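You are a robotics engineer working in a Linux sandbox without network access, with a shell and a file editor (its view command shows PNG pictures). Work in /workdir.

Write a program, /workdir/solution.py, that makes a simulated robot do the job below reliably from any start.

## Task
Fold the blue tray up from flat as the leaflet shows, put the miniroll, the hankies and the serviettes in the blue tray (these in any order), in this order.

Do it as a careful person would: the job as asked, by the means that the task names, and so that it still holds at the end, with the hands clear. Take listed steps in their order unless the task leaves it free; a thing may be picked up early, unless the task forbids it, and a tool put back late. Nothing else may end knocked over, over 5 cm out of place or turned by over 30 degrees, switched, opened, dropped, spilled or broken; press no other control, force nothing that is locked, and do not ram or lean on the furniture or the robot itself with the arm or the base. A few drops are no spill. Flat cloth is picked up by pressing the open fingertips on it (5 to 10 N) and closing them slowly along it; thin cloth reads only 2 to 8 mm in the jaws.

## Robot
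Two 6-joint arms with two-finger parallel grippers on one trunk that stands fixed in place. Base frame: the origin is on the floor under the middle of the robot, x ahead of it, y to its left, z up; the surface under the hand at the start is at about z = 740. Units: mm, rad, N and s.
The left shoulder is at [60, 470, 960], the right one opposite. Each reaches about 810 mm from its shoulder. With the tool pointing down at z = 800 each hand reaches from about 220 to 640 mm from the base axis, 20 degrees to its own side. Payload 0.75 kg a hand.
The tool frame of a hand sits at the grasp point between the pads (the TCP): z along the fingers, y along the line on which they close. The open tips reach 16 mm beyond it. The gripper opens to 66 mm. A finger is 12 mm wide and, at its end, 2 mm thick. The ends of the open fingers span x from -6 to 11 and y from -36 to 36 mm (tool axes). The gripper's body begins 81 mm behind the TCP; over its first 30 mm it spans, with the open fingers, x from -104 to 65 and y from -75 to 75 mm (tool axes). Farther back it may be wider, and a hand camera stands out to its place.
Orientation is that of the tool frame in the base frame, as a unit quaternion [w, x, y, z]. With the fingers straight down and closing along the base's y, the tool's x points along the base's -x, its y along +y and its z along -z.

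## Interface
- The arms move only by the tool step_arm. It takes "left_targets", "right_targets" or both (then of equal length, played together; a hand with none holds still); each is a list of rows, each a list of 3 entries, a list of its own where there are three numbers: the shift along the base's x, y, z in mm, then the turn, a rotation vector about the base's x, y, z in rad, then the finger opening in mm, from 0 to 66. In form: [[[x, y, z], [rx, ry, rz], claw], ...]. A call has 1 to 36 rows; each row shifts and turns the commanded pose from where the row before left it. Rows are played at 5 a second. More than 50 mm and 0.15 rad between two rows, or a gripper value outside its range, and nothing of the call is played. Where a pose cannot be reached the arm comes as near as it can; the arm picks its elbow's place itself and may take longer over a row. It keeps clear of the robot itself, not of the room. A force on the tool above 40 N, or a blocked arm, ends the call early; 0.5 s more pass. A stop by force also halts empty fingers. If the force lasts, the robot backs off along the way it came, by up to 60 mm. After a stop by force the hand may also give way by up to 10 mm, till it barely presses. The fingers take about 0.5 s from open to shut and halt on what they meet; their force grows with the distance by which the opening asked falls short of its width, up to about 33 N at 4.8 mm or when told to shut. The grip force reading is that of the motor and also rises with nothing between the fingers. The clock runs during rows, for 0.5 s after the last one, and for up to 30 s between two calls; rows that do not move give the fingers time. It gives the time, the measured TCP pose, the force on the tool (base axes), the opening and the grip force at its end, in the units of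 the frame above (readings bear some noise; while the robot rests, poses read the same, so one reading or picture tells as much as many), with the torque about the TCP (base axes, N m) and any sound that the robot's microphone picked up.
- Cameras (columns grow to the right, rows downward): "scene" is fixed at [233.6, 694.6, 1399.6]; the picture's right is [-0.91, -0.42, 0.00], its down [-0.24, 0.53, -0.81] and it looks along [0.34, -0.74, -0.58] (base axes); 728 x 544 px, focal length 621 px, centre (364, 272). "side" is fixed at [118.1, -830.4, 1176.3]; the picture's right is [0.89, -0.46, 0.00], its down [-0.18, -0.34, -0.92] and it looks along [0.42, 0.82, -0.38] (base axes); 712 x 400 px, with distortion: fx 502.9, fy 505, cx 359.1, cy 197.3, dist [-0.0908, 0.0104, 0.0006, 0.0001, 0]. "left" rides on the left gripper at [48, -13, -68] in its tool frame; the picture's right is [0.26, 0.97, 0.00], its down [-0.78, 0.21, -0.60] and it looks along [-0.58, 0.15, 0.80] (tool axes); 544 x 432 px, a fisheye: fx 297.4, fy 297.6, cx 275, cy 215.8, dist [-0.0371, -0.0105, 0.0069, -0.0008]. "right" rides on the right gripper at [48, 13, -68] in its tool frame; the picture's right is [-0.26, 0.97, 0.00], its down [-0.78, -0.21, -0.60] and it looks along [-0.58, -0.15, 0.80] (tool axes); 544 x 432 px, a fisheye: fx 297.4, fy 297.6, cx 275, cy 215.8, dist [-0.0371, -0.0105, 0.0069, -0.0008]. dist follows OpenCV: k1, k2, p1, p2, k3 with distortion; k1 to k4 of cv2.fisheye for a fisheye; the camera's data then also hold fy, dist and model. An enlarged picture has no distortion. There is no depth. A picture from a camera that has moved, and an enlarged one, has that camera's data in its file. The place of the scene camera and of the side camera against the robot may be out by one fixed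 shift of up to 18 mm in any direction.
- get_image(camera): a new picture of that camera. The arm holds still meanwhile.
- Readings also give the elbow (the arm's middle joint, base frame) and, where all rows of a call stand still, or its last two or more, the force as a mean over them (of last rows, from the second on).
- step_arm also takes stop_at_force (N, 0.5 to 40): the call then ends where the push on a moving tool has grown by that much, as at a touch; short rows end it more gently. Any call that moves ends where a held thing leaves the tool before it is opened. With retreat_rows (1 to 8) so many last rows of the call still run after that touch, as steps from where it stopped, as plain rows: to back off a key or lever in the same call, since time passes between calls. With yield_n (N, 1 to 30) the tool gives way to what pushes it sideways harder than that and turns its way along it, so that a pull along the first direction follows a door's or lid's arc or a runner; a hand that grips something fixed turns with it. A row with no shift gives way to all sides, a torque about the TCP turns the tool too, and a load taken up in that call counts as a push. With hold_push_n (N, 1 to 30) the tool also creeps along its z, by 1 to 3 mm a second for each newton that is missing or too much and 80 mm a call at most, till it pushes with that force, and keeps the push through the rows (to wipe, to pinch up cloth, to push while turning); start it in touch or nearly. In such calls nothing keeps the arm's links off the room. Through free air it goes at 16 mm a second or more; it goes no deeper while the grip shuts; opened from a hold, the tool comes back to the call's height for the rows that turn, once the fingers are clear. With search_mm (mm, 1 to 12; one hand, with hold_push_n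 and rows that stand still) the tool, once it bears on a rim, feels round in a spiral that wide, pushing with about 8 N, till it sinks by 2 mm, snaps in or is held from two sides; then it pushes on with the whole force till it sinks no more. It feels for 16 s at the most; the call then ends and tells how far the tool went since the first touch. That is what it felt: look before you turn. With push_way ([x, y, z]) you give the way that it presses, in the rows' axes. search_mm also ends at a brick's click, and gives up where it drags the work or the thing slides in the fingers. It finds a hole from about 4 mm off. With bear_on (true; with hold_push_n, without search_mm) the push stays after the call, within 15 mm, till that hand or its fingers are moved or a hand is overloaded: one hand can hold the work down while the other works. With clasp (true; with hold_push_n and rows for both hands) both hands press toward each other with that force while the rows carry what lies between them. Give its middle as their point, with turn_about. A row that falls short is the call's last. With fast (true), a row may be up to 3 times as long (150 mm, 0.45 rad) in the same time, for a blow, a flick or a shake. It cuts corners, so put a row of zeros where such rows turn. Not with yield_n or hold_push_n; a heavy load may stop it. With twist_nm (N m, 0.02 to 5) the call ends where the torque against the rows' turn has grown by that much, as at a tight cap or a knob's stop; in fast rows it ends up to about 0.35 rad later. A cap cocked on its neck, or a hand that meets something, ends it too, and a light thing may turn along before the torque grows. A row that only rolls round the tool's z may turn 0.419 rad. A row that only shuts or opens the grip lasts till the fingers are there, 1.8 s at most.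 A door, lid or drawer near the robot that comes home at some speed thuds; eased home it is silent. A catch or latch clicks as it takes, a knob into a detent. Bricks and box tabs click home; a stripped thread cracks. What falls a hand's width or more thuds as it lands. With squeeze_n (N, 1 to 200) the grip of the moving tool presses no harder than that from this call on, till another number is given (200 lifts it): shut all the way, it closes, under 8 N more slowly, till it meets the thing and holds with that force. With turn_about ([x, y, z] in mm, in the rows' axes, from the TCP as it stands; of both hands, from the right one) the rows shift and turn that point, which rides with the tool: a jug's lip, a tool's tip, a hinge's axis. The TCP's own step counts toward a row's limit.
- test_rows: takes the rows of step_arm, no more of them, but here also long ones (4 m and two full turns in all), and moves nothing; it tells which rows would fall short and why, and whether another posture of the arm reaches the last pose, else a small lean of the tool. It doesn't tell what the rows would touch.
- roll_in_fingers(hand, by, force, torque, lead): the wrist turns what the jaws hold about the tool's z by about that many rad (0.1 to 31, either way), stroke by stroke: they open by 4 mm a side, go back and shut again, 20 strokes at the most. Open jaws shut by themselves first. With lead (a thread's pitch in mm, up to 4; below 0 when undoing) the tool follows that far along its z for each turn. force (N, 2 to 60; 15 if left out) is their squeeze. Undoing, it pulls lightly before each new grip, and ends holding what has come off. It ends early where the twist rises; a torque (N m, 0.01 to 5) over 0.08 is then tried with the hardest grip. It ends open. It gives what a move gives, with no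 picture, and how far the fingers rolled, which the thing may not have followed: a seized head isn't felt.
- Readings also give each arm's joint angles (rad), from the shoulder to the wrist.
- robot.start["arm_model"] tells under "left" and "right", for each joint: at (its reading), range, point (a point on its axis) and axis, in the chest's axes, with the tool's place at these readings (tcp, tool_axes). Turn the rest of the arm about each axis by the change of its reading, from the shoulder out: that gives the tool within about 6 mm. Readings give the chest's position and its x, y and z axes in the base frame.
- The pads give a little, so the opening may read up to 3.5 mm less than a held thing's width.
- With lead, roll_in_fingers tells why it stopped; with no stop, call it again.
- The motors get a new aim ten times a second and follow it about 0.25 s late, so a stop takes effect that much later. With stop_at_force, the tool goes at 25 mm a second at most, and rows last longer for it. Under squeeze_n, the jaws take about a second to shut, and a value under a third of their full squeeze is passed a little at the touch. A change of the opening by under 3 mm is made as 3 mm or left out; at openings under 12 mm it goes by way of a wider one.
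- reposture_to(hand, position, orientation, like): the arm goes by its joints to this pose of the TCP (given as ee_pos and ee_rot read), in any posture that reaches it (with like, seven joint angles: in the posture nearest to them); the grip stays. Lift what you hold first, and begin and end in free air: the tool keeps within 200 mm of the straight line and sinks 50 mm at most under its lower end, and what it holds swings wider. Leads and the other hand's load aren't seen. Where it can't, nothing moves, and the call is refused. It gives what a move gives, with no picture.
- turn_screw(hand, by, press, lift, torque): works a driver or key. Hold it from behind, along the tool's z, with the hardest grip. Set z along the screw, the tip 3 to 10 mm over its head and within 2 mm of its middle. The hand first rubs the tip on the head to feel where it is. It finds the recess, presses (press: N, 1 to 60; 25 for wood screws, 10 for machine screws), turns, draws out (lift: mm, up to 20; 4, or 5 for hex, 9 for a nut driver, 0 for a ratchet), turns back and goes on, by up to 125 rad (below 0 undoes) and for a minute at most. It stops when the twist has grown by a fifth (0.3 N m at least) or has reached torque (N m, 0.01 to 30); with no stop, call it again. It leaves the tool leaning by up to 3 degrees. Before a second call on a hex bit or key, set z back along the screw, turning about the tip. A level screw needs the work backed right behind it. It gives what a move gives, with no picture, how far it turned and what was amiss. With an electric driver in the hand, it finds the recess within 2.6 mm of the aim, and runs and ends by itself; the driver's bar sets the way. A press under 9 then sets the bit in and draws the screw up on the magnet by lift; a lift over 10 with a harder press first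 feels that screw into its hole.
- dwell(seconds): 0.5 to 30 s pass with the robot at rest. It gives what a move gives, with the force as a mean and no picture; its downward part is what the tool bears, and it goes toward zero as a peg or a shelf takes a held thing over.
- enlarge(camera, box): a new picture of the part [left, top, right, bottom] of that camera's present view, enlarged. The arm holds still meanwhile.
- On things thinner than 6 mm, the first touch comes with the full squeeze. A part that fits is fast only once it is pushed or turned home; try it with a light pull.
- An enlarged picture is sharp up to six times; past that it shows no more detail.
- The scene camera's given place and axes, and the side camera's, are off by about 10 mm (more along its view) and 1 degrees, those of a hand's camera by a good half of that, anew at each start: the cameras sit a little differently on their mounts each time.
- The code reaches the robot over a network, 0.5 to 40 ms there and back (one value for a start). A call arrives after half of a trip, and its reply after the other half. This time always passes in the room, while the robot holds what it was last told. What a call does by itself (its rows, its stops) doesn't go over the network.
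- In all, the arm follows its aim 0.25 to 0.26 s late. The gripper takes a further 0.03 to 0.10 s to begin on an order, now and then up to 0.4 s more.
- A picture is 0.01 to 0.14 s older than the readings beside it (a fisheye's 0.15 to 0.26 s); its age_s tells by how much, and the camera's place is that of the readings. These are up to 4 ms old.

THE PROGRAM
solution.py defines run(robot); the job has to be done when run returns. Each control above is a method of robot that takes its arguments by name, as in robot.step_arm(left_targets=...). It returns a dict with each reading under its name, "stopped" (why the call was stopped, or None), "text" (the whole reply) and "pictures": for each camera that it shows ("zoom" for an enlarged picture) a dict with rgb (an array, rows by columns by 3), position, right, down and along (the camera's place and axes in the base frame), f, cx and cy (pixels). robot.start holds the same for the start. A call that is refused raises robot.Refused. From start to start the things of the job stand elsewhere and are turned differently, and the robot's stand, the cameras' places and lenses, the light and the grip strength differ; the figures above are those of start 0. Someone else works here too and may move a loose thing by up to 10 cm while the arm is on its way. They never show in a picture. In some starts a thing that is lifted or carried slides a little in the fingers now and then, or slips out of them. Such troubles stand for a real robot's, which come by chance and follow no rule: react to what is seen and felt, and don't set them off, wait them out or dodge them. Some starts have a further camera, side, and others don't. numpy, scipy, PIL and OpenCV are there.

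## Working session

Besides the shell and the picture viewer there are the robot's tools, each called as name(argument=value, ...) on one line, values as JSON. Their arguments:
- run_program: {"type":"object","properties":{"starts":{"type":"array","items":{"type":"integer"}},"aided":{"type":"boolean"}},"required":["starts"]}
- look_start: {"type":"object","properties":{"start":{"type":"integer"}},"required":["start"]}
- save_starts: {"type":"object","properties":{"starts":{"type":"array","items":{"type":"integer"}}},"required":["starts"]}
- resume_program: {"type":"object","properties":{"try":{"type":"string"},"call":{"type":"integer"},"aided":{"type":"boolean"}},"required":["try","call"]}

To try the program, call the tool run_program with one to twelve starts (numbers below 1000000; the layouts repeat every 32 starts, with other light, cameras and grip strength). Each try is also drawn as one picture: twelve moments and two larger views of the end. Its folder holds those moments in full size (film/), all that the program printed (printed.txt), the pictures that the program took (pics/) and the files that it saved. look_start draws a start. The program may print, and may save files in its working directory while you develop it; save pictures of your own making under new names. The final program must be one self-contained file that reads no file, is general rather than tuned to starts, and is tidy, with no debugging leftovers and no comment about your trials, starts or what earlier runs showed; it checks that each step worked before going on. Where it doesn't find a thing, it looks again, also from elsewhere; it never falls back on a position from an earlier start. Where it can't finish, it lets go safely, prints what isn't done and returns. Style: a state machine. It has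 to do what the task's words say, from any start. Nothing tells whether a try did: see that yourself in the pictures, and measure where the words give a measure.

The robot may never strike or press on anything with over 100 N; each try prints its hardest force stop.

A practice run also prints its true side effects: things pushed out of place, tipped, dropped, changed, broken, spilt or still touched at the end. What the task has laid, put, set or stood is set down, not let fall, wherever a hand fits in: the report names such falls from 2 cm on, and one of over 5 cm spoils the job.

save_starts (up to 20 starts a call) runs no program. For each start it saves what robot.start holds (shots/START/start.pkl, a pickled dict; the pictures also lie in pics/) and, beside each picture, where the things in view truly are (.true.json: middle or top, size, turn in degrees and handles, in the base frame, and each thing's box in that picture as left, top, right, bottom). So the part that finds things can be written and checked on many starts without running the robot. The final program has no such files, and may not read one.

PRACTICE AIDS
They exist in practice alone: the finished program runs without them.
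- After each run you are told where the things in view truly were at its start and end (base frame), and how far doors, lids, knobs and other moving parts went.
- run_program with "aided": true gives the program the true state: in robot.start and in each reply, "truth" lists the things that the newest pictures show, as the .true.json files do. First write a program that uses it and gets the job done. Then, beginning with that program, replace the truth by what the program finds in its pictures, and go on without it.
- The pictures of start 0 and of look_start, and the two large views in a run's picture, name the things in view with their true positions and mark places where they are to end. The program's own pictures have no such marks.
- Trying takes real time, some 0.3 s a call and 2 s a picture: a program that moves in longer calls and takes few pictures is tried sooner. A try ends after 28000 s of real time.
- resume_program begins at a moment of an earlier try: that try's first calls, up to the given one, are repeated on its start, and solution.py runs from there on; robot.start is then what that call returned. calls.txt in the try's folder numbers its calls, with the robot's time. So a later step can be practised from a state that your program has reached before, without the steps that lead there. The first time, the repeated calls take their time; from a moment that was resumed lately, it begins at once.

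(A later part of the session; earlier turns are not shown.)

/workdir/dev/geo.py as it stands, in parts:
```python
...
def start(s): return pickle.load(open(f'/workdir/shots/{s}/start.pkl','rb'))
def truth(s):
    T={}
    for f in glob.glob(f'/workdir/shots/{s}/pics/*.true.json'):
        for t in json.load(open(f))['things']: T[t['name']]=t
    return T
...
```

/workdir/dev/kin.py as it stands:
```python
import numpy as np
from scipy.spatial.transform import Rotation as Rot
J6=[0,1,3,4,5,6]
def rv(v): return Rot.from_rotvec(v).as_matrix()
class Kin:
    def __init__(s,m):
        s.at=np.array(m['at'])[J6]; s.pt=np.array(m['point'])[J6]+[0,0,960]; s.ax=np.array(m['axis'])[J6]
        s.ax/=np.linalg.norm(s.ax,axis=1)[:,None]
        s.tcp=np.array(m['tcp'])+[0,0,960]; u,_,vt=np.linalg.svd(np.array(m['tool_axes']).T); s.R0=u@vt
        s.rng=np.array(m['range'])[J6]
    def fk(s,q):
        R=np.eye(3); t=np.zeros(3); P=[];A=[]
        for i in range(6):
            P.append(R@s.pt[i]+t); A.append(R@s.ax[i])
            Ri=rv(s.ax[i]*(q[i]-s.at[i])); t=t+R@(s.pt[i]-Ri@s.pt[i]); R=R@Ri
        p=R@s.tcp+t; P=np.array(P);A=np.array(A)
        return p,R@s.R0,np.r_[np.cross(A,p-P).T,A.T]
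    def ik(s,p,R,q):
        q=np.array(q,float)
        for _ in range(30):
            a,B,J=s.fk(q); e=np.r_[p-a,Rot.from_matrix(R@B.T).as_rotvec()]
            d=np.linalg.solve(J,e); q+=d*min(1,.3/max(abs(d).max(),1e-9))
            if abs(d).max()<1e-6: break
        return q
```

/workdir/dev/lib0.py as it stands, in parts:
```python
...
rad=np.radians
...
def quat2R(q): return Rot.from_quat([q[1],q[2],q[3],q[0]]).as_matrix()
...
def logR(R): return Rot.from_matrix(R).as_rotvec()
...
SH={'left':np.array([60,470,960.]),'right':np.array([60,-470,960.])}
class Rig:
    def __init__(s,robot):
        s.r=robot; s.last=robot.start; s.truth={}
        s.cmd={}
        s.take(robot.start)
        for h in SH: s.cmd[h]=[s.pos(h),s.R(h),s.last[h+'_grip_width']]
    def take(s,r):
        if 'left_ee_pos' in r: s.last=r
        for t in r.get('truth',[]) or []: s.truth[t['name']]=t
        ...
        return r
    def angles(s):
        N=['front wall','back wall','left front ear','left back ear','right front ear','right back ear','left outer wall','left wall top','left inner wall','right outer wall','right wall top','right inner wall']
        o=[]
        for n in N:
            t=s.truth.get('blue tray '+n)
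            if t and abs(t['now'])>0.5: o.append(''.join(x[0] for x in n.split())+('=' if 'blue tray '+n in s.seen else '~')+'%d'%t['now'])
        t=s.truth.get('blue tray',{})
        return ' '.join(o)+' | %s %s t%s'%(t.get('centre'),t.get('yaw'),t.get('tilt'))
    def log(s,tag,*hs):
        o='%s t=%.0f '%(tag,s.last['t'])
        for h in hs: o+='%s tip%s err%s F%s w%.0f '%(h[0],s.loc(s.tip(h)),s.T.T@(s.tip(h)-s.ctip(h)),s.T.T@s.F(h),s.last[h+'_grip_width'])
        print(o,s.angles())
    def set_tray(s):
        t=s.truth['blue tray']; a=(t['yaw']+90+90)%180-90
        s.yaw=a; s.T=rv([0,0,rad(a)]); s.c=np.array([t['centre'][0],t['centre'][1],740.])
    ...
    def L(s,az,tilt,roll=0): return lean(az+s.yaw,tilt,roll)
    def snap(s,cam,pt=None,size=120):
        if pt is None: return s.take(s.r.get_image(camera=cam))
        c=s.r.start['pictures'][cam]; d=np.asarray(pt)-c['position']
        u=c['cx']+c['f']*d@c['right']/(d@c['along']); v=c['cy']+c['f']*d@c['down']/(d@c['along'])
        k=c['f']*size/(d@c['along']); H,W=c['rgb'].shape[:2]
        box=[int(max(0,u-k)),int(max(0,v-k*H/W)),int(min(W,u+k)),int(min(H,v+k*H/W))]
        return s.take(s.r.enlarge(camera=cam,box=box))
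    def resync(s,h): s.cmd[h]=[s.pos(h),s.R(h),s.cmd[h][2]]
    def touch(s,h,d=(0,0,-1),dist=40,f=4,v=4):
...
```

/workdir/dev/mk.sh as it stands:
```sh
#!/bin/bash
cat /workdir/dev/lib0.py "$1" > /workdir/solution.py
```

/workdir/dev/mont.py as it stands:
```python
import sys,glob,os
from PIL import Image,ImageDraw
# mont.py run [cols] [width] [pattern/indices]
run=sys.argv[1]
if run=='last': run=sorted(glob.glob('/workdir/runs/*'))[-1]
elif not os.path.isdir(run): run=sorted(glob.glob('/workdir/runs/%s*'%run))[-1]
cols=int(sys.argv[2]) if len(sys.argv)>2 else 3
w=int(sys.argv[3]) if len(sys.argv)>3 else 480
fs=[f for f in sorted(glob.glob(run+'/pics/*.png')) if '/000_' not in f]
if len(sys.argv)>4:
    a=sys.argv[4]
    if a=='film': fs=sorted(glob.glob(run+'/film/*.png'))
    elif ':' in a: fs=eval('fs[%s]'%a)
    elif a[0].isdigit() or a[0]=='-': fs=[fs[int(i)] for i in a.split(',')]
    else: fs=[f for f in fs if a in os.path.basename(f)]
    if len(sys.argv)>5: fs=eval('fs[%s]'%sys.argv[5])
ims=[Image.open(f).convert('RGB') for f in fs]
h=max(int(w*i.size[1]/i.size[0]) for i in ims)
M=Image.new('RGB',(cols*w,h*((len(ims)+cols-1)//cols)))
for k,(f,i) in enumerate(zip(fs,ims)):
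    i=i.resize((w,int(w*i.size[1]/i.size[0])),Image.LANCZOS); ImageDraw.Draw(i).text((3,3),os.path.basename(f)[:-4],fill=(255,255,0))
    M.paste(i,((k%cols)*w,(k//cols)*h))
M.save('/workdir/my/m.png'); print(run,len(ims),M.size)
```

```bash
cd /workdir; R=$(ls -d runs/* | tail -1); ls $R; cat > dev/id.py <<E
import sys; sys.path.insert(0,'dev')
from kin import *; import pickle,glob
D,M=pickle.load(open(glob.glob('$R/**/id.pkl',recursive=True)[0],'rb'))
np.set_printoptions(precision=1,suppress=True,linewidth=220,sign=' ')
h='right'; K=Kin(M[h])
for d in D:
    r=d['r']; q=np.array(r[h+'_joint angles'])[J6]; p,R,J=K.fk(q)
    qc=K.ik(*d['cmd'][h][:2],q); J[:3]/=1000
    tau=-J.T@np.r_[r[h+'_contact_force'],r[h+'_ft_torque']]
    print('%-11s'%d['tag'],' '.join('%5.1f'%x for x in r[h+'_ee_pos']-d['cmd'][h][0]),'|',' '.join('%3.0f'%x for x in (qc-q)*1000),'|',' '.join('%4.1f'%x for x in tau))
print(p-r[h+'_ee_pos'])
E
python3 dev/id.py
```

```text
calls.txt
film
film.png
id.pkl
pics
printed.txt
solution.py
s            -0.8  -0.6   5.4 |   6  15   1 -42 -15  45 |  0.2  1.3  1.4  0.1  0.4  0.1
ax0 30 30    -4.3  -2.6  -0.7 |   6   8 -14 -35  -4  33 | -0.7 -0.4 -2.3  0.1 -1.1  0.1
rest         -3.8  -2.1  -0.6 |   6   6 -13 -35  -5  33 | -0.4  0.1 -1.8  0.0 -0.9  0.0
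tiny1        -3.8  -2.0  -0.4 |   6   6 -13 -35  -5  33 | -0.6  0.2 -1.9  0.1 -0.9  0.1
tiny6        -3.6  -1.9  -0.3 |   6   7 -11 -37  -5  34 |  0.1  0.3 -1.4  0.1 -0.6  0.1
ax0 -30 30   -0.8  -0.9  -7.5 |   8 -18   5 -51 -11  51 | -0.0 -1.0  1.5 -0.1  0.8 -0.1
rest         -2.1  -1.5  -7.7 |   8 -16   0 -51  -9  51 |  0.2 -0.8  1.7 -0.1  0.9 -0.0
tiny1        -2.1  -1.5  -7.7 |   8 -16   0 -51  -9  51 | -0.0 -1.1  1.5 -0.1  0.8 -0.0
tiny6        -2.3  -1.8  -7.6 |   8 -15   0 -51  -9  51 | -0.0 -0.7  1.4 -0.1  0.7 -0.0
ax0 30 3     -5.1  -1.3  -1.2 |   2   7 -14 -35  -4  34 | -0.4 -0.1 -2.4  0.1 -1.1  0.1
ax0 -30 3    -0.9  -3.4  -6.6 |  14 -13   0 -53 -13  55 | -0.2 -0.8  2.1 -0.2  1.0 -0.1
ax0 3 3      -4.0  -3.5  -6.6 |   9  -7  -9 -47  -7  47 | -0.5 -1.8 -1.2 -0.0 -0.3  0.0
ax0 3 3      -4.9  -3.1  -5.1 |   5  -1 -14 -45  -5  48 | -0.5 -1.1 -1.9  0.1 -0.7  0.1
ax0 3 3      -5.3  -3.5  -3.0 |   6   5 -17 -43  -3  46 | -0.8 -0.7 -2.1  0.0 -0.9  0.1
ax0 3 3      -5.1  -3.0  -0.5 |   6  11 -16 -43  -5  44 | -0.6 -0.4 -2.3  0.1 -1.0  0.1
ax0 3 3      -5.8  -3.2  -0.2 |   4  14 -21 -42  -2  44 | -0.4 -0.4 -2.7  0.1 -1.2  0.1
ax0 3 3      -5.3  -2.8  -0.3 |   5  14 -19 -40  -3  43 | -0.5 -0.3 -2.4  0.1 -1.0  0.1
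ax0 -3 3     -2.2  -2.8  -0.3 |  10   7  -9 -45  -8  51 |  0.0  0.2 -0.6 -0.0 -0.3 -0.0
ax0 -3 3     -0.7  -1.8  -0.4 |   9   1   1 -45 -13  44 |  0.3 -0.1  1.2 -0.1  0.6 -0.1
ax0 -3 3     -0.3  -2.4  -2.6 |  13  -5   4 -46 -16  48 |  0.2 -0.3  1.9 -0.1  1.0 -0.1
ax0 -3 3     -1.3  -2.7  -5.6 |  11 -11   2 -47 -17  48 |  0.6 -1.0  2.0 -0.1  1.1 -0.1
ax0 -3 3     -0.4  -2.2  -5.7 |  10 -14   5 -47 -16  47 |  0.8 -1.0  2.1  0.0  1.1 -0.1
ax0 -3 3     -0.4  -2.0  -6.6 |  12 -16   5 -48 -15  48 |  0.4 -0.7  1.9 -0.1  1.0 -0.0
ax0 20 1     -4.4  -2.5   0.3 |   5  11 -13 -39  -8  40 | -0.6 -0.2 -1.9  0.1 -0.9  0.1
ax0 -20 1    -0.7  -2.6  -6.9 |  12 -15   2 -48 -11  50 |  0.7 -1.0  1.9 -0.0  1.0 -0.1
ax1 30 30    -5.1  -3.5   0.8 |   5  16 -20 -46  -2  41 | -0.5 -0.2 -2.5 -0.1 -1.2 -0.1
rest         -4.6  -3.1   0.9 |   5  14 -17 -41  -4  37 |  0.4 -0.5 -2.4 -0.0 -1.0 -0.1
tiny1        -4.5  -3.0   1.0 |   5  14 -17 -41  -4  37 |  0.1 -0.2 -2.2 -0.1 -1.0 -0.1
tiny6        -4.3  -2.8   1.1 |   5  14 -15 -41  -4  38 |  0.0 -0.2 -2.0 -0.0 -0.9 -0.1
ax1 -30 30   -2.3  -2.2  -7.1 |   8 -13  -2 -42  -9  45 |  0.0 -0.9  1.7  0.0  0.9  0.1
rest         -3.6  -3.0  -7.0 |   8  -9  -7 -45  -8  47 | -0.1 -0.5  2.2  0.0  1.0  0.1
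tiny1        -3.6  -3.0  -7.0 |   8  -9  -7 -45  -8  47 | -0.4 -0.6  1.9 -0.0  0.9  0.1
tiny6        -3.8  -3.2  -6.9 |   8  -9  -9 -45  -8  47 | -0.1 -0.3  2.1  0.0  1.0  0.1
ax1 30 3     -3.6  -4.4  -0.3 |   9  12 -19 -42   0  40 |  0.2 -0.3 -2.4 -0.0 -1.1 -0.1
ax1 -30 3    -2.7  -0.9  -6.0 |   5 -13   2 -42 -13  44 | -0.4 -0.8  2.2 -0.0  1.1  0.1
ax1 3 3      -2.8  -3.6  -5.9 |  10  -8  -8 -49  -9  49 |  0.0 -0.9  0.2 -0.1  0.1 -0.1
ax1 3 3      -3.5  -5.6  -5.9 |  13  -2 -13 -53  -7  55 | -0.3 -0.9 -1.9 -0.1 -0.8 -0.1
ax1 3 3      -3.4  -4.1  -3.3 |   9   1 -14 -48  -4  50 | -0.1 -1.3 -2.6 -0.0 -1.0 -0.1
ax1 3 3      -2.7  -4.2  -1.4 |  10   6 -14 -48  -4  49 |  0.0 -0.7 -2.5 -0.0 -1.0 -0.1
ax1 3 3      -2.2  -4.4  -0.4 |  11   9 -13 -51  -4  53 |  0.2 -0.6 -2.2  0.0 -0.9 -0.0
ax1 3 3      -2.1  -4.7   0.9 |  13  13 -13 -49  -6  49 |  0.1  0.1 -2.1  0.0 -1.0 -0.0
ax1 -3 3     -2.0  -1.6   0.9 |   6   8  -5 -39 -11  39 | -0.3 -0.2 -0.8  0.0 -0.3  0.1
ax1 -3 3     -2.0  -0.0   0.1 |   5   3  -0 -41 -13  40 |  0.2  0.4  1.5  0.1  0.6  0.1
ax1 -3 3     -2.0  -0.3  -1.4 |   4  -2   2 -41 -15  41 | -0.1  0.2  1.8  0.0  0.8  0.1
ax1 -3 3     -3.2  -0.5  -4.4 |   2  -7  -1 -41 -12  41 | -0.2 -0.2  2.2 -0.0  1.0  0.1
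ax1 -3 3     -2.6  -1.5  -5.9 |   7 -11  -1 -46 -13  47 |  0.3 -0.7  1.9  0.1  1.0  0.1
ax1 -3 3     -3.3  -2.0  -5.4 |   7  -8  -3 -43 -13  47 | -0.2 -0.7  1.9 -0.0  0.9  0.0
ax1 20 1     -2.0  -4.4   0.4 |  11  10 -12 -48  -4  49 |  0.2 -0.3 -2.2 -0.0 -0.9 -0.1
ax1 -20 1    -2.3  -0.8  -6.3 |   5 -13   2 -43 -13  45 | -0.8 -1.2  1.5 -0.0  0.8  0.1
ax2 30 30    -5.2  -3.1 -11.4 |   7 -15 -15 -43   1  42 | -0.0 -1.8 -1.2 -0.0 -0.2 -0.0
rest         -5.1  -3.1 -11.0 |   7 -15 -13 -41  -1  42 |  0.4 -1.8 -0.9  0.0  0.0 -0.1
tiny1        -4.9  -3.4 -10.9 |   7 -13 -13 -41  -1  42 |  0.3 -1.8 -0.9  0.0 -0.0 -0.0
tiny6        -4.7  -3.2 -10.1 |   7 -13 -12 -41  -3  42 |  0.0 -1.5 -0.6 -0.0  0.1 -0.0
ax2 -30 30    0.5  -1.5   3.9 |  12  10   2 -52 -13  59 | -0.4  1.5  1.2 -0.0  0.2  0.1
rest          0.5  -1.3   2.7 |  12   6   2 -54 -11  59 |  0.1  1.5  0.9  0.0  0.1  0.0
tiny1         0.4  -1.4   2.5 |  12   6  -0 -54 -11  59 | -0.7  1.6  1.2 -0.0  0.2  0.1
tiny6         0.3  -1.6   2.2 |  12   6  -0 -54 -11  60 | -0.3  0.9  0.3 -0.0 -0.1  0.1
ax2 30 3     -3.8  -5.0  -9.9 |  12 -13 -10 -40  -8  41 | -0.0 -2.4 -1.6 -0.0 -0.3 -0.1
ax2 -30 3    -0.3  -2.2   3.9 |  10  13  -3 -43 -11  45 | -0.1  1.8  1.6  0.0  0.4  0.1
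ax2 3 3      -0.7  -2.3   0.4 |  10   5  -6 -47  -2  49 |  0.4  0.6  0.1  0.0  0.1 -0.0
ax2 3 3      -2.2  -3.0  -3.4 |   8  -1  -9 -45  -1  44 |  0.2 -0.7 -1.0 -0.0 -0.3 -0.1
ax2 3 3      -4.0  -3.2  -7.3 |   7  -8 -12 -48  -2  47 | -0.0 -1.3 -0.8 -0.0 -0.1 -0.0
ax2 3 3      -5.3  -4.2 -10.8 |   7 -13 -14 -47  -6  49 |  0.0 -2.1 -1.2 -0.0 -0.1 -0.1
ax2 3 3      -5.3  -4.4 -10.6 |   7 -12 -17 -48  -1  49 |  0.2 -2.2 -1.4  0.0 -0.2 -0.0
ax2 3 3      -5.3  -4.0 -10.5 |   7 -13 -14 -44  -4  46 |  0.7 -2.5 -2.0  0.1 -0.5 -0.1
ax2 -3 3     -4.6  -4.2  -7.2 |   8  -6 -11 -42 -11  43 | -0.1 -1.1 -1.0  0.1 -0.5  0.1
ax2 -3 3     -3.3  -2.7  -3.2 |   8  -0  -8 -42 -11  44 |  0.0  0.1  0.7  0.1  0.2  0.1
ax2 -3 3     -2.1  -2.2   0.5 |   8   6  -5 -42 -13  43 | -0.6  0.9  0.8 -0.1  0.1  0.0
ax2 -3 3     -1.3  -1.3   3.8 |   8  13  -2 -41 -15  42 | -0.3  0.9 -0.0 -0.0 -0.3  0.0
ax2 -3 3     -0.6  -0.9   5.0 |   8  13  -1 -44 -13  49 | -0.6  1.1  0.9 -0.0  0.1  0.1
ax2 -3 3     -0.9  -1.2   5.1 |   8  15  -2 -43 -15  46 | -0.2  1.0  0.9  0.0  0.2  0.1
ax2 20 1     -4.7  -4.0 -10.2 |   8 -12 -13 -41  -7  41 | -0.2 -2.5 -1.9 -0.0 -0.4 -0.1
ax2 -20 1    -0.2  -0.8   3.7 |   8  10   2 -42 -15  43 |  0.4  1.5  1.0  0.1  0.1  0.0
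[ 0.1 -0.   0.4]
```

```bash
cd /workdir; cat > dev/id2.py <<'E'
import sys; sys.path.insert(0,'dev')
from kin import *; import pickle,glob
D,M=pickle.load(open('runs/008_start0/id.pkl','rb'))
np.set_printoptions(precision=2,suppress=True,linewidth=220,sign=' ')
for h in('left','right'):
    K=Kin(M[h]); E=[];T=[];Q=[];W=[]
    for d in D:
        r=d['r']; q=np.array(r[h+'_joint angles'])[J6]; p,R,J=K.fk(q)
        qc=K.ik(*d['cmd'][h][:2],q); J[:3]/=1000
        E.append((qc-q)); T.append(-J.T@np.r_[r[h+'_contact_force'],r[h+'_ft_torque']]);Q.append(q); W.append(np.r_[r[h+'_contact_force'],r[h+'_ft_torque']])
    E,T,Q=map(np.array,(E,T,Q))
    print(h,'q',Q.mean(0)); print('E pct',np.percentile(E,[5,50,95],axis=0)*1000); print('T pct',np.percentile(T,[5,50,95],axis=0))
    A=np.c_[E,np.ones(len(E))]; X=np.linalg.lstsq(A,T,rcond=None)[0]; print(X.T.round(0)); print((A@X-T).std(0))
    print('W',np.std(W,0))
    for i,d in enumerate(D[:11]): print(d['tag'],(E[i]*1000).round(0),T[i],W[i])
E
python3 dev/id2.py
```

```text
left q [ 0.74  0.33  1.84  0.12  0.65 -0.25]
E pct [[  5.21 -21.24 -12.03 -38.44 -25.54  28.79]
 [ 10.04  -2.26  -0.08 -34.32 -16.66  36.14]
 [ 13.3   12.67  14.83 -29.55  -8.94  39.58]]
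T pct [[-0.4  -2.16 -2.21 -0.12 -1.17 -0.07]
 [ 0.06 -0.33  0.35  0.01  0.13  0.  ]
 [ 0.49  1.39  2.43  0.17  1.36  0.07]]
[[ 28.  -5.  -6. -62. -19. -53.  -1.]
 [-18.  71. 110.  75.  57.  61.   1.]
 [ 37. -41. 176. 113.  75.  82.   2.]
 [ -4.   1.  -8.  12. -11.   1.   0.]
 [ 28. -42.  68.  32.  38.  20.   1.]
 [ -7.   0.   0.  21.  -2.  12.   0.]]
[ 0.25  0.35  0.83  0.07  0.38  0.03]
W [ 4.27  3.92  2.52  0.15  0.15  0.05]
s [  5.  10.  10. -23. -23.  17.] [-0.05  1.1   1.18  0.03  0.3   0.05] [ 1.2  -1.2   2.4   0.16  0.09 -0.05]
ax0 30 30 [  7.   8.  -5. -29. -16.  27.] [ 0.06  0.07 -2.14  0.14 -1.17  0.03] [-5.7   5.4   1.2  -0.1  -0.2   0.01]
rest [  7.   8.  -1. -30. -18.  29.] [-0.44 -0.38 -2.25  0.04 -1.16  0.03] [-5.9   4.2   0.2  -0.06 -0.2   0.01]
tiny1 [  7.   8.  -1. -30. -18.  29.] [ 0.21  0.26 -1.9   0.18 -1.08  0.04] [-5.2  5.4  1.5 -0.1 -0.2  0. ]
tiny6 [  6.   8.  -0. -29. -18.  29.] [-0.16  0.   -1.64  0.09 -0.87  0.04] [-4.6   3.8   0.7  -0.08 -0.21  0.  ]
ax0 -30 30 [  9. -26.  19. -40. -24.  40.] [-0.21 -0.33  2.35 -0.19  1.36 -0.01] [ 6.   -6.6  -2.3   0.04  0.18 -0.03]
rest [  9. -24.  16. -38. -22.  40.] [ 0.25 -0.45  2.21 -0.05  1.33 -0.03] [ 6.5  -5.8  -2.5   0.08  0.16  0.  ]
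tiny1 [  9. -24.  16. -38. -22.  40.] [ 0.17 -0.62  2.06 -0.08  1.27 -0.03] [ 6.3  -5.8  -2.8   0.07  0.18 -0.01]
tiny6 [  9. -24.  15. -38. -22.  40.] [ 0.4  -0.57  1.73  0.    1.09 -0.04] [ 5.7  -4.6  -2.5   0.08  0.13  0.02]
ax0 30 3 [  4.  11. -12. -31. -12.  29.] [ 0.24 -0.21 -2.38  0.21 -1.24  0.02] [-5.6   5.8   0.7  -0.07 -0.21  0.03]
ax0 -30 3 [ 12. -17.  11. -37. -22.  38.] [ 0.06 -0.56  2.27 -0.1   1.35 -0.02] [ 6.6  -6.4  -2.7   0.11  0.2  -0.01]
right q [ 0.65  0.26  2.02  0.18  0.36 -0.25]
E pct [[  4.46 -15.72 -17.8  -52.85 -15.33  33.91]
 [  7.93  -0.1   -8.81 -44.1   -7.96  45.57]
 [ 12.49  14.43   2.99 -36.26  -1.3   56.92]]
T pct [[-0.64 -2.17 -2.45 -0.1  -1.07 -0.09]
 [-0.02 -0.46 -0.64 -0.01 -0.01  0.02]
 [ 0.48  1.45  2.09  0.11  1.03  0.08]]
[[ 53.  -7.  18. -58.  21. -61.   0.]
 [ -2.  86. 118.  60.  59.  49.   1.]
 [-77. -29. 178.  70. -33.  74.   1.]
 [ -5.   1.   1.  18.   4.  11.   0.]
 [-27. -28.  68.  25.  -9.  23.   1.]
 [-12.   2.   3.  20.  -0.  16.   0.]]
[ 0.31  0.35  0.67  0.05  0.27  0.04]
W [ 4.6   3.41  2.68  0.12  0.16  0.05]
s [  6.  15.   1. -42. -15.  45.] [ 0.19  1.27  1.37  0.08  0.38  0.08] [ 1.7   0.6   2.9  -0.16  0.14  0.08]
ax0 30 30 [  6.   8. -14. -35.  -4.  33.] [-0.73 -0.37 -2.34  0.07 -1.08  0.09] [-6.6  -3.1   0.3   0.04 -0.19  0.04]
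rest [  6.   6. -13. -35.  -5.  33.] [-0.44  0.11 -1.85  0.04 -0.87  0.04] [-5.9  -3.2   1.2   0.06 -0.19 -0.01]
tiny1 [  6.   6. -13. -35.  -5.  33.] [-0.59  0.16 -1.92  0.07 -0.94  0.08] [-6.3  -3.2   1.4   0.03 -0.19  0.03]
tiny6 [  6.   7. -11. -37.  -5.  34.] [ 0.09  0.28 -1.37  0.14 -0.64  0.06] [-4.2  -3.4   1.4   0.02 -0.15  0.02]
ax0 -30 30 [  8. -18.   5. -51. -11.  51.] [-0.   -0.96  1.47 -0.11  0.77 -0.05] [ 5.6   4.5  -3.4  -0.02  0.17  0.  ]
rest [  8. -16.   0. -51.  -9.  51.] [ 0.24 -0.79  1.73 -0.07  0.88 -0.05] [ 6.3   4.4  -3.1  -0.06  0.18 -0.01]
tiny1 [  8. -16.   0. -51.  -9.  51.] [-0.01 -1.09  1.5  -0.1   0.77 -0.05] [ 5.9   4.8  -3.7  -0.07  0.19 -0.01]
tiny6 [  8. -15.   0. -51.  -9.  51.] [-0.01 -0.71  1.38 -0.09  0.67 -0.04] [ 4.9   4.   -2.6  -0.07  0.17 -0.01]
ax0 30 3 [  2.   7. -14. -35.  -4.  34.] [-0.39 -0.13 -2.38  0.12 -1.08  0.08] [-6.8  -4.1   0.9   0.05 -0.23  0.02]
ax0 -30 3 [ 14. -13.   0. -53. -13.  55.] [-0.24 -0.81  2.07 -0.18  0.99 -0.08] [ 6.6   6.   -3.3  -0.07  0.22 -0.03]
```

```bash
cd /workdir; python3 - <<'E'
s=open('dev/lib0.py').read()
head=s[:s.index('class Rig:')]
tail=s[s.index('    def angles(s):'):s.index('    def resync')]
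kin=open('dev/kin.py').read(); kin=kin[kin.index('class Kin'):]
new='''J6=[0,1,3,4,5,6]
'''+kin+'''
PLAY=np.array([3.5,13,10,3,6,3])*1e-3
KP=np.array([60,140,170,15,30,10.])
class Arm:
    def __init__(s,h,r,model):
        s.h=h; s.K=Kin(model); s.q=np.array(r[h+'_joint angles'])[J6]
        s.p=np.array(r[h+'_ee_pos']); s.R=quat2R(r[h+'_ee_rot']); s.g=r[h+'_grip_width']
        s.t=s.p+16*s.R[:,2]; s.F=np.zeros(3)
        s.cp,s.cR=s.p.copy(),s.R.copy(); s.s=np.zeros(6); s.bp=np.zeros(3); s.bR=np.zeros(3)
    def aim(s,t,R,F):
        q=s.K.ik(t-16*R[:,2],R,s.q); s.s=np.clip(s.s+(q-s.q)/0.002,-1,1); s.q=q
        _,_,J=s.K.fk(q); Jt=(J[:3]+np.cross(J[3:].T,16*R[:,2]).T)/1000
        p,Q,_=s.K.fk(q+PLAY*s.s+Jt.T@F/KP)
        s.t,s.R,s.F=t,R,F
        return p+s.bp,rv(s.bR)@Q
    def plan(s,wps,v,w):
        t,R,g,F=s.t,s.R,s.g,s.F; out=[]
        for wp in wps:
            wp=list(wp)+[None]*4
            t2=t if wp[0] is None else np.asarray(wp[0],float)
            R2=R if wp[1] is None else wp[1]
            g2=g if wp[2] is None else wp[2]
            F2=F if wp[3] is None else np.asarray(wp[3],float)
            d=logR(R2@R.T)
            n=max(1,int(np.ceil(np.linalg.norm(t2-t)/v)),int(np.ceil(np.linalg.norm(d)/w)),int(np.ceil(np.linalg.norm(F2-F)/3)))
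            for i in range(1,n+1): out.append((t+(t2-t)*i/n,rv(d*i/n)@R,g2,F+(F2-F)*i/n))
            t,R,g,F=t2,R2,g2,F2
        return out
    def rows(s,pl):
        out=[]
        for t,R,g,F in pl:
            p,Q=s.aim(t,R,F); s.g=g
            d=p-s.cp; a=logR(Q@s.cR.T)
            d*=min(1,49.5/max(np.linalg.norm(d),1e-9)); a*=min(1,.149/max(np.linalg.norm(a),1e-9))
            out.append([[float(x) for x in d],[float(x) for x in a],float(g)]); s.cp=s.cp+d; s.cR=rv(a)@s.cR
        return out
class Rig:
    def __init__(s,robot,model=None):
        s.r=robot; s.last=robot.start; s.truth={}
        s.take(robot.start)
        s.A={h:Arm(h,s.last,(model or robot.start['arm_model'])[h]) for h in SH}
    def take(s,r):
        if 'left_ee_pos' in r: s.last=r
        for t in r.get('truth',[]) or []: s.truth[t['name']]=t
        s.seen=[t['name'] for t in r.get('truth',[]) or []]
        return r
    def pos(s,h): return np.array(s.last[h+'_ee_pos'])
    def R(s,h): return quat2R(s.last[h+'_ee_rot'])
    def tip(s,h): return s.pos(h)+16*s.R(h)[:,2]
    def ctip(s,h): return s.A[h].t.copy()
    def F(s,h): return np.array(s.last[h+'_contact_force'])
    def resync(s,h):
        a=s.A[h]; a.cp,a.cR=s.pos(h),s.R(h); a.t,a.R=s.tip(h),s.R(h); a.F=np.zeros(3); a.s*=0
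        a.q=np.array(s.last[h+'_joint angles'])[J6]
    def go(s,left=None,right=None,v=25,w=0.1,rest=0,free=False,**kw):
        P={h:s.A[h].plan(W,v,w) for h,W in (('left',left),('right',right)) if W}
        n=max(len(p) for p in P.values())+rest
        for p in P.values(): p+= [p[-1]]*(n-len(p))
        for i in range(0,n,36):
            r=s.take(s.r.step_arm(**{h+'_targets':s.A[h].rows(pl[i:i+36]) for h,pl in P.items()},**kw))
            extra=[l for l in r['text'].split('\\n') if not l.startswith(('left_','right_','t:','chest','left joints','right joints','stops so far'))]
            if extra: print('   !!',' | '.join(extra)[:300])
            if r['stopped']:
                for h in P: s.resync(h)
                return r
        if free:
            for h in P:
                a=s.A[h]; e=logR(a.R@s.R(h).T); a.bR+=.7*e; a.bp+=.7*(a.t-16*a.R[:,2]-s.pos(h))
        return r
'''
open('dev/lib0.py','w').write(head+new+tail)
E
cat > dev/e2.py <<'E'
def run(robot):
    g=Rig(robot); g.set_tray(); P=g.P; L=g.L; V=lambda *a:g.T@np.array(a,float)
    g.go(right=[(P(10,-30,90),L(45,35),0),(P(10,-30,40),)],left=[(P(-145,50,90),L(0,12,90),0),(P(-145,50,40),)],free=True)
    g.log('above','left','right')
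    g.go(right=[(P(10,-30,20),)],left=[(P(-145,50,20),)],free=True,v=10)
    g.log('above','left','right')
    g.go(right=[(P(10,-30,6),),(None,None,None,V(0,0,-8))],left=[(P(-145,50,1),),(None,None,None,V(0,0,-2))],v=5)
    g.log('down','left','right')
    g.go(left=[(P(-130,50,1),)],v=3);g.log('slide','left','right')
    g.go(left=[(None,None,None,V(5,0,-1))],v=3);g.log('edge','left','right')
    g.snap('side',g.tip('left'),60)
    for a in (5,10,20,30,45,60,75,90):
        g.go(left=[(P(-66.5-63*np.cos(rad(a)),50,1+63*np.sin(rad(a))),None,None,V(5*np.cos(rad(a)),0,0))],v=3); g.log('lift%d'%a,'left')
        if a in(10,30,90): g.snap('side',g.tip('left'),80)
    g.go(left=[(P(-140,50,70),)]); g.log('end','left','right')
E
dev/mk.sh dev/e2.py
```

```text
(no output)
```

run_program(starts=[0], aided=true)

```text
start 0: the program ran to its end; ended at 22 s after 18 calls; force stops 0; side effects: smp tray is still touched; picture: runs/009_start0/film.png
truly, at the start (base frame, mm): blue tray middle [428.0, -38.0, 741.0], turned -92.0 degrees; miniroll middle [532.0, 359.0, 789.0], turned -37.0 degrees; blue tray inside top [432.0, -38.0, 743.0], turned -92.0 degrees; hankies middle [681.0, -271.0, 753.0], turned 89.0 degrees; serviettes middle [589.0, -413.0, 758.0], turned 93.0 degrees; blue tray left front ear middle [338.0, 101.0, 741.0], turned to 0.0 degrees (shut 90.0, open 0.0); blue tray right wall top middle [421.0, -212.0, 741.0], turned to 0.0 degrees (shut 90.0, open 0.0); blue tray right front ear middle [326.0, -168.0, 741.0], turned to 0.0 degrees (shut 90.0, open 0.0); blue tray right outer wall middle [422.0, -177.0, 741.0], turned to 0.0 degrees (shut 90.0, open 0.0); blue tray left wall top middle [436.0, 137.0, 741.0], turned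 to 0.0 degrees (shut 90.0, open 0.0); blue tray right inner wall middle [419.0, -247.0, 741.0], turned to 0.0 degrees (shut 90.0, open 0.0); blue tray left outer wall middle [434.0, 102.0, 741.0], turned to 0.0 degrees (shut 90.0, open 0.0); blue tray left inner wall middle [437.0, 171.0, 741.0], turned to 0.0 degrees (shut 90.0, open 0.0); blue tray front wall middle [330.0, -33.0, 741.0], turned to 0.0 degrees (shut 90.0, open 0.0); blue tray right back ear middle [519.0, -176.0, 741.0], turned to 0.0 degrees (shut 90.0, open 0.0); blue tray left back ear middle [531.0, 93.0, 741.0], turned to 0.0 degrees (shut 90.0, open 0.0)
truly, at the end (base frame, mm): blue tray middle [433.0, -37.0, 741.0], turned -94.0 degrees; miniroll middle [532.0, 359.0, 789.0], turned -37.0 degrees; blue tray inside top [437.0, -38.0, 743.0], turned -94.0 degrees; hankies middle [681.0, -271.0, 753.0], turned 89.0 degrees; serviettes middle [589.0, -413.0, 758.0], turned 93.0 degrees; blue tray back wall middle [531.0, -45.0, 742.0], turned to 0.2 degrees (shut 90.0, open 0.0); blue tray front wall middle [335.0, -30.0, 741.0], turned to 0.0 degrees (shut 90.0, open 0.0); blue tray right outer wall middle [422.0, -177.0, 742.0], turned to 0.4 degrees (shut 90.0, open 0.0); blue tray left front ear middle [347.0, 104.0, 742.0], turned to 0.1 degrees (shut 90.0, open 0.0); blue tray right back ear middle [519.0, -179.0, 742.0], turned to 0.0 degrees (shut 90.0, open 0.0); blue tray right wall top middle [420.0, -212.0, 742.0], turned to -0.0 degrees (shut 90.0, open 0.0); blue tray right front ear middle [326.0, -165.0, 742.0], turned to 0.1 degrees (shut 90.0, open 0.0); blue tray left outer wall middle [443.0, 102.0, 742.0], turned to 0.2 degrees (shut 90.0, open 0.0); blue tray right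 inner wall middle [417.0, -246.0, 742.0], turned to -0.0 degrees (shut 90.0, open 0.0); blue tray left back ear middle [539.0, 90.0, 742.0], turned to 0.0 degrees (shut 90.0, open 0.0); blue tray left wall top middle [446.0, 137.0, 742.0], turned to -0.0 degrees (shut 90.0, open 0.0)
truly, parts that move: blue tray left front ear turns from 90 (shut) to 0 (open) degrees: 0 at the start, 0 to 0.1 on the way, 0.1 at the end; blue tray right wall top turns from 90 (shut) to 0 (open) degrees: 0 at the start, 0 to 0 on the way, -0 at the end; blue tray right front ear turns from 90 (shut) to 0 (open) degrees: 0 at the start, 0 to 0.1 on the way, 0.1 at the end; blue tray right outer wall turns from 90 (shut) to 0 (open) degrees: 0 at the start, 0 to 0.5 on the way, 0.4 at the end; blue tray left wall top turns from 90 (shut) to 0 (open) degrees: 0 at the start, 0 to 0 on the way, -0 at the end; blue tray right inner wall turns from 90 (shut) to 0 (open) degrees: 0 at the start, 0 to 0 on the way, -0 at the end; blue tray left outer wall turns from 90 (shut) to 0 (open) degrees: 0 at the start, 0 to 0.2 on the way, 0.2 at the end; blue tray left inner wall turns from 90 (shut) to 0 (open) degrees: 0 at the start, 0 to 0 on the way, -0 at the end
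above t=4 l tip[-148.3   54.    36.1] err[-3.3  4.  -3.9] F[ 1.1 -1.7  2.2] w0 r tip[  6.3 -35.   33.4] err[-3.7 -5.  -6.6] F[2.  0.6 2.3] w0   | [428.0, -38.0, 741.0] -92.0 t0
above t=5 l tip[-146.6   54.9   16.6] err[-1.6  4.9 -3.4] F[-1.6  4.3  3.6] w0 r tip[  8.4 -31.6  17.9] err[-1.6 -1.6 -2.1] F[-3.9 -4.6  3.4] w0   | [428.0, -38.0, 741.0] -92.0 t0
down t=7 l tip[-145.4   51.1   -0.5] err[-0.4  1.1 -1.5] F[-0.1  1.7  5.6] w0 r tip[ 11.2 -27.5   8.2] err[1.2 2.5 2.2] F[-2.9 -3.1 17.3] w0   | [429.0, -37.0, 741.0] -92.0 t0
slide t=9 l tip[-137.1   47.9   -0.6] err[-7.1 -2.1 -1.6] F[-6.   8.2  5.7] w0 r tip[ 11.4 -27.5   8.2] err[1.4 2.5 2.2] F[-3.8 -4.3 18.4] w0   | [429.0, -37.0, 741.0] -92.0 t0
edge t=10 l tip[-126.3   50.3    1.3] err[3.7 0.3 0.3] F[-10.    6.4   3.3] w0 r tip[ 13.  -27.9   8.1] err[3.  2.1 2.1] F[-1.5 -2.7 17. ] w0   | [432.0, -37.0, 741.0] -94.0 t0
lift5 t=11 l tip[-102.    57.2   10.3] err[27.3  7.2  3.8] F[ 0.2 -0.1 -5.5] w0   | [433.0, -37.0, 741.0] -94.0 t0
lift10 t=12 l tip[-100.9   56.    15.2] err[27.6  6.   3.3] F[-0.4 -1.2 -6.2] w0   | [433.0, -37.0, 741.0] -94.0 t0
lift20 t=13 l tip[-100.4   56.2   25. ] err[25.3  6.2  2.5] F[ 0.3 -0.3 -6.1] w0   | [433.0, -37.0, 741.0] -94.0 t0
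lift30 t=14 l tip[-97.9  55.6  34.7] err[23.1  5.6  2.2] F[ 0.3  0.  -5.1] w0   | [433.0, -37.0, 741.0] -94.0 t0
lift45 t=16 l tip[-90.8  53.8  47.4] err[20.2  3.8  1.8] F[ 0.9 -1.1 -6.7] w0   | [433.0, -37.0, 741.0] -94.0 t0
lift60 t=18 l tip[-83.8  54.   53.6] err[14.2  4.  -1.9] F[-0.7  1.2 -3.7] w0   | [433.0, -37.0, 741.0] -94.0 t0
lift75 t=19 l tip[-74.7  50.7  63.5] err[8.1 0.7 1.6] F[-5.   9.6  1.1] w0   | [433.0, -37.0, 741.0] -94.0 t0
lift90 t=21 l tip[-66.1  46.3  63.9] err[ 0.4 -3.7 -0.1] F[-5.8  8.6  0.6] w0   | [433.0, -37.0, 741.0] -94.0 t0
end t=22 l tip[-140.6   44.2   68.8] err[-0.6 -5.8 -1.2] F[  5.2 -10.6  -3.1] w0 r tip[ 13.3 -27.8   8.1] err[3.3 2.2 2.1] F[-3.6 -3.5 20.4] w0   | [433.0, -37.0, 741.0] -94.0 t0
```

```bash
cd /workdir; python3 dev/mont.py last 2 500
```

```text
/workdir/runs/009_start0 4 (1000, 558)
```

View /workdir/my/m.png

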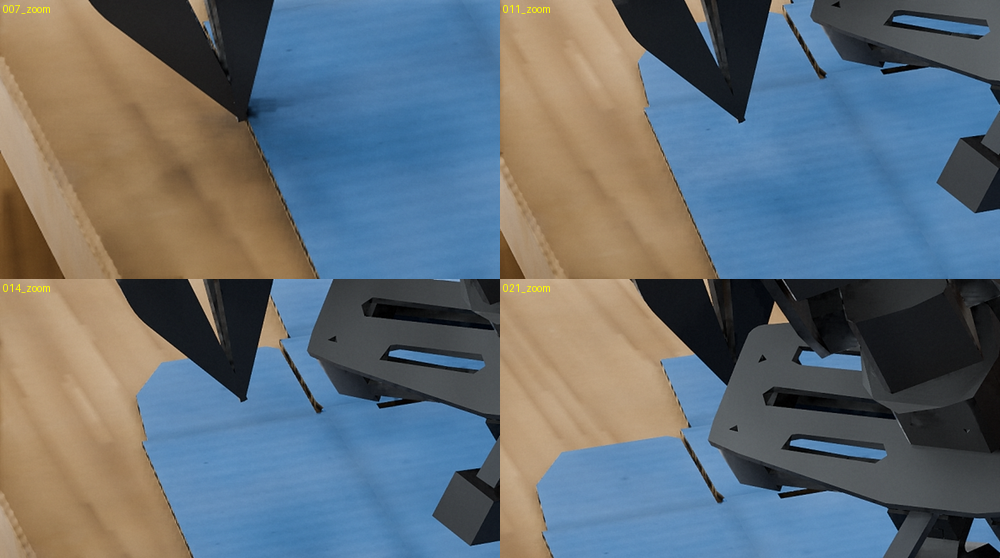

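```bash
cd /workdir
python3 - <<'E'
s=open('dev/lib0.py').read()
s=s.replace("s.t=s.p+16*s.R[:,2]; s.F=np.zeros(3)","s.off=np.array([0,0,16.]); s.t=s.p+s.R@s.off; s.F=np.zeros(3)")
s=s.replace("q=s.K.ik(t-16*R[:,2],R,s.q)","q=s.K.ik(t-R@s.off,R,s.q)").replace("np.cross(J[3:].T,16*R[:,2])","np.cross(J[3:].T,R@s.off)")
s=s.replace("def tip(s,h): return s.pos(h)+16*s.R(h)[:,2]","def tip(s,h): return s.pos(h)+s.R(h)@s.A[h].off\n    def point(s,h,off):\n        a=s.A[h]; off=np.array(off,float); a.t=a.t+a.R@(off-a.off); a.off=off")
s=s.replace("a.t-16*a.R[:,2]-s.pos(h)","a.t-a.R@a.off-s.pos(h)")
open('dev/lib0.py','w').write(s)
E
cat > dev/e2.py <<'E'
def run(robot):
    g=Rig(robot); g.set_tray(); P=g.P; L=g.L; V=lambda *a:g.T@np.array(a,float)
    R=L(0,14,90); G=40; sg=-np.sign(R[:,1]@V(1,0,0)); g.point('left',[0,sg*G/2,16])
    g.go(right=[(P(25,-10,90),L(45,40),0),(P(25,-10,40),)],left=[(P(-142,30,90),R,G),(P(-142,30,40),)],free=True)
    g.go(right=[(P(25,-10,20),)],left=[(P(-142,30,20),)],free=True,v=10)
    g.log('above','left','right')
    g.go(right=[(P(25,-10,6),),(None,None,None,V(0,0,-6))],left=[(P(-142,30,0),),(None,None,None,V(0,0,-3))],v=5)
    g.log('down','left','right')
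    g.go(left=[(P(-130,30,0),None,None,V(3,0,-3))],v=3);g.log('slide','left')
    g.go(left=[(None,None,None,V(6,0,-3))],v=3);g.log('edge','left','right')
    g.snap('side',g.tip('left'),50)
    for a in (0,2,4,6,10,20,30,45,60,75,90):
        g.go(left=[(P(-66.5-63*np.cos(rad(a)),30,63*np.sin(rad(a))),None,None,V(5*np.cos(rad(a))**3,0,0))],v=3); g.log('lift%d'%a,'left')
        if a in(4,30,90): g.snap('side',g.tip('left'),60)
    g.go(left=[(P(-140,30,70),)]); g.log('end','left','right')
E
dev/mk.sh dev/e2.py
```

```text
(no output)
```

run_program(starts=[0], aided=true)

```text
start 0: the program ran to its end; ended at 24 s after 21 calls; force stops 0; side effects: smp tray is still touched; picture: runs/010_start0/film.png
truly, at the start (base frame, mm): blue tray middle [428.0, -38.0, 741.0], turned -92.0 degrees; miniroll middle [532.0, 359.0, 789.0], turned -37.0 degrees; blue tray inside top [432.0, -38.0, 743.0], turned -92.0 degrees; hankies middle [681.0, -271.0, 753.0], turned 89.0 degrees; serviettes middle [589.0, -413.0, 758.0], turned 93.0 degrees; blue tray left front ear middle [338.0, 101.0, 741.0], turned to 0.0 degrees (shut 90.0, open 0.0); blue tray right wall top middle [421.0, -212.0, 741.0], turned to 0.0 degrees (shut 90.0, open 0.0); blue tray right front ear middle [326.0, -168.0, 741.0], turned to 0.0 degrees (shut 90.0, open 0.0); blue tray right outer wall middle [422.0, -177.0, 741.0], turned to 0.0 degrees (shut 90.0, open 0.0); blue tray left wall top middle [436.0, 137.0, 741.0], turned to 0.0 degrees (shut 90.0, open 0.0); blue tray right inner wall middle [419.0, -247.0, 741.0], turned to 0.0 degrees (shut 90.0, open 0.0); blue tray left outer wall middle [434.0, 102.0, 741.0], turned to 0.0 degrees (shut 90.0, open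 0.0); blue tray left inner wall middle [437.0, 171.0, 741.0], turned to 0.0 degrees (shut 90.0, open 0.0); blue tray front wall middle [330.0, -33.0, 741.0], turned to 0.0 degrees (shut 90.0, open 0.0); blue tray right back ear middle [519.0, -176.0, 741.0], turned to 0.0 degrees (shut 90.0, open 0.0); blue tray left back ear middle [531.0, 93.0, 741.0], turned to 0.0 degrees (shut 90.0, open 0.0)
truly, at the end (base frame, mm): blue tray middle [433.0, -35.0, 741.0], turned -93.0 degrees; miniroll middle [532.0, 359.0, 789.0], turned -37.0 degrees; blue tray inside top [437.0, -35.0, 743.0], turned -93.0 degrees; hankies middle [681.0, -271.0, 753.0], turned 89.0 degrees; serviettes middle [589.0, -413.0, 758.0], turned 93.0 degrees; blue tray back wall middle [531.0, -40.0, 742.0], turned to 0.0 degrees (shut 90.0, open 0.0); blue tray front wall middle [335.0, -30.0, 741.0], turned to 0.0 degrees (shut 90.0, open 0.0); blue tray right outer wall middle [426.0, -175.0, 742.0], turned to 0.0 degrees (shut 90.0, open 0.0); blue tray left front ear middle [343.0, 104.0, 742.0], turned to 0.0 degrees (shut 90.0, open 0.0); blue tray right back ear middle [523.0, -175.0, 742.0], turned to 0.0 degrees (shut 90.0, open 0.0); blue tray left outer wall middle [440.0, 105.0, 742.0], turned to 0.0 degrees (shut 90.0, open 0.0); blue tray right wall top middle [424.0, -210.0, 742.0], turned to -0.0 degrees (shut 90.0, open 0.0); blue tray right front ear middle [330.0, -165.0, 742.0], turned to 0.0 degrees (shut 90.0, open 0.0); blue tray left back ear middle [536.0, 95.0, 742.0], turned to 0.0 degrees (shut 90.0, open 0.0); blue tray left wall top middle [442.0, 140.0, 742.0], turned to -0.0 degrees (shut 90.0, open 0.0); blue tray right inner wall middle [423.0, -244.0, 742.0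], turned to -0.0 degrees (shut 90.0, open 0.0)
truly, parts that move: blue tray left front ear turns from 90 (shut) to 0 (open) degrees: 0 at the start, 0 to 0 on the way, 0 at the end; blue tray right wall top turns from 90 (shut) to 0 (open) degrees: 0 at the start, 0 to 0 on the way, -0 at the end; blue tray right front ear turns from 90 (shut) to 0 (open) degrees: 0 at the start, 0 to 0 on the way, 0 at the end; blue tray right outer wall turns from 90 (shut) to 0 (open) degrees: 0 at the start, 0 to 0.1 on the way, 0 at the end; blue tray left wall top turns from 90 (shut) to 0 (open) degrees: 0 at the start, 0 to 0 on the way, -0 at the end; blue tray right inner wall turns from 90 (shut) to 0 (open) degrees: 0 at the start, 0 to 0 on the way, -0 at the end; blue tray left outer wall turns from 90 (shut) to 0 (open) degrees: 0 at the start, 0 to 0 on the way, 0 at the end; blue tray left inner wall turns from 90 (shut) to 0 (open) degrees: 0 at the start, 0 to 0 on the way, 0 at the end
above t=6 l tip[-142.9   31.8   19.1] err[-0.9  1.8 -0.9] F[0.3 0.  3.8] w40 r tip[ 25.2 -10.   20.2] err[ 0.2 -0.   0.2] F[-3.5 -3.9  4.5] w0   | [428.0, -38.0, 741.0] -92.0 t0
down t=7 l tip[-143.    32.2   -0.5] err[-1.   2.2 -0.5] F[ 1.  -2.6 14.6] w40 r tip[25.5 -7.9  7.4] err[0.5 2.1 1.4] F[-4.7 -6.6 16.4] w0   | [430.0, -35.0, 741.0] -92.0 t0
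slide t=8 l tip[-132.3   31.1   -0.3] err[-2.3  1.1 -0.3] F[-6.9  4.3  8.8] w41   | [431.0, -34.0, 741.0] -92.0 t0
edge t=9 l tip[-127.3   32.3   -0.2] err[ 2.7  2.3 -0.2] F[-11.6   8.4   5.5] w41 r tip[26.  -7.3  7. ] err[1.  2.7 1. ] F[-0.3 -3.8 12.4] w0   | [431.0, -34.0, 741.0] -93.0 t0
lift0 t=10 l tip[-126.7   31.9    1. ] err[2.8 1.9 1. ] F[-11.6  12.    1.7] w41  fw=1 | [432.0, -35.0, 741.0] -93.0 t0
lift2 t=11 l tip[-126.3   31.7    1.4] err[ 3.1  1.7 -0.8] F[-7.2  1.9 -4.8] w41  fw=1 | [432.0, -35.0, 741.0] -93.0 t0
lift4 t=12 l tip[-126.2   32.     2. ] err[ 3.1  2.  -2.4] F[-6.8  1.7 -6.5] w41  fw=1 | [432.0, -35.0, 741.0] -93.0 t0
lift6 t=12 l tip[-126.    31.8    2.5] err[ 3.1  1.8 -4.1] F[-6.2  0.7 -6.4] w41  fw=2 | [433.0, -35.0, 741.0] -93.0 t0
lift10 t=13 l tip[-125.5   32.1    4.8] err[ 3.   2.1 -6.2] F[-5.4 -0.5 -8.7] w41  fw=4 | [433.0, -35.0, 741.0] -93.0 t0
lift20 t=14 l tip[-100.4   38.6   25. ] err[25.3  8.6  3.4] F[ 3.6 -7.4 -4.2] w40   | [433.0, -35.0, 741.0] -93.0 t0
lift30 t=16 l tip[-103.2   37.6   31.1] err[17.8  7.6 -0.4] F[ 0.3 -1.2 -5.7] w40   | [433.0, -35.0, 741.0] -93.0 t0
lift45 t=18 l tip[-102.6   32.1   44.5] err[ 8.5  2.1 -0. ] F[-0.7 -0.  -5.4] w40   | [433.0, -35.0, 741.0] -93.0 t0
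lift60 t=19 l tip[-95.4  29.9  55.4] err[ 2.6 -0.1  0.8] F[-5.7  9.5  1.4] w40   | [433.0, -35.0, 741.0] -93.0 t0
lift75 t=21 l tip[-84.7  28.5  59.5] err[-1.9 -1.5 -1.4] F[-5.4  9.3  1. ] w40   | [433.0, -35.0, 741.0] -93.0 t0
lift90 t=23 l tip[-67.4  28.9  61.7] err[-0.9 -1.1 -1.3] F[-6.1  9.5  0.9] w40   | [433.0, -35.0, 741.0] -93.0 t0
   !! the right wrist leant on something, up to 6 N
end t=24 l tip[-143.9   26.9   65.2] err[-3.9 -3.1 -4.8] F[  4.7 -11.5  -3.4] w40 r tip[27.4 -8.2  6.9] err[2.4 1.8 0.9] F[-0.5 -3.3 12.8] w0   | [433.0, -35.0, 741.0] -93.0 t0
```

```bash
cd /workdir; python3 dev/mont.py last 2 500
```

```text
/workdir/runs/010_start0 4 (1000, 558)
```

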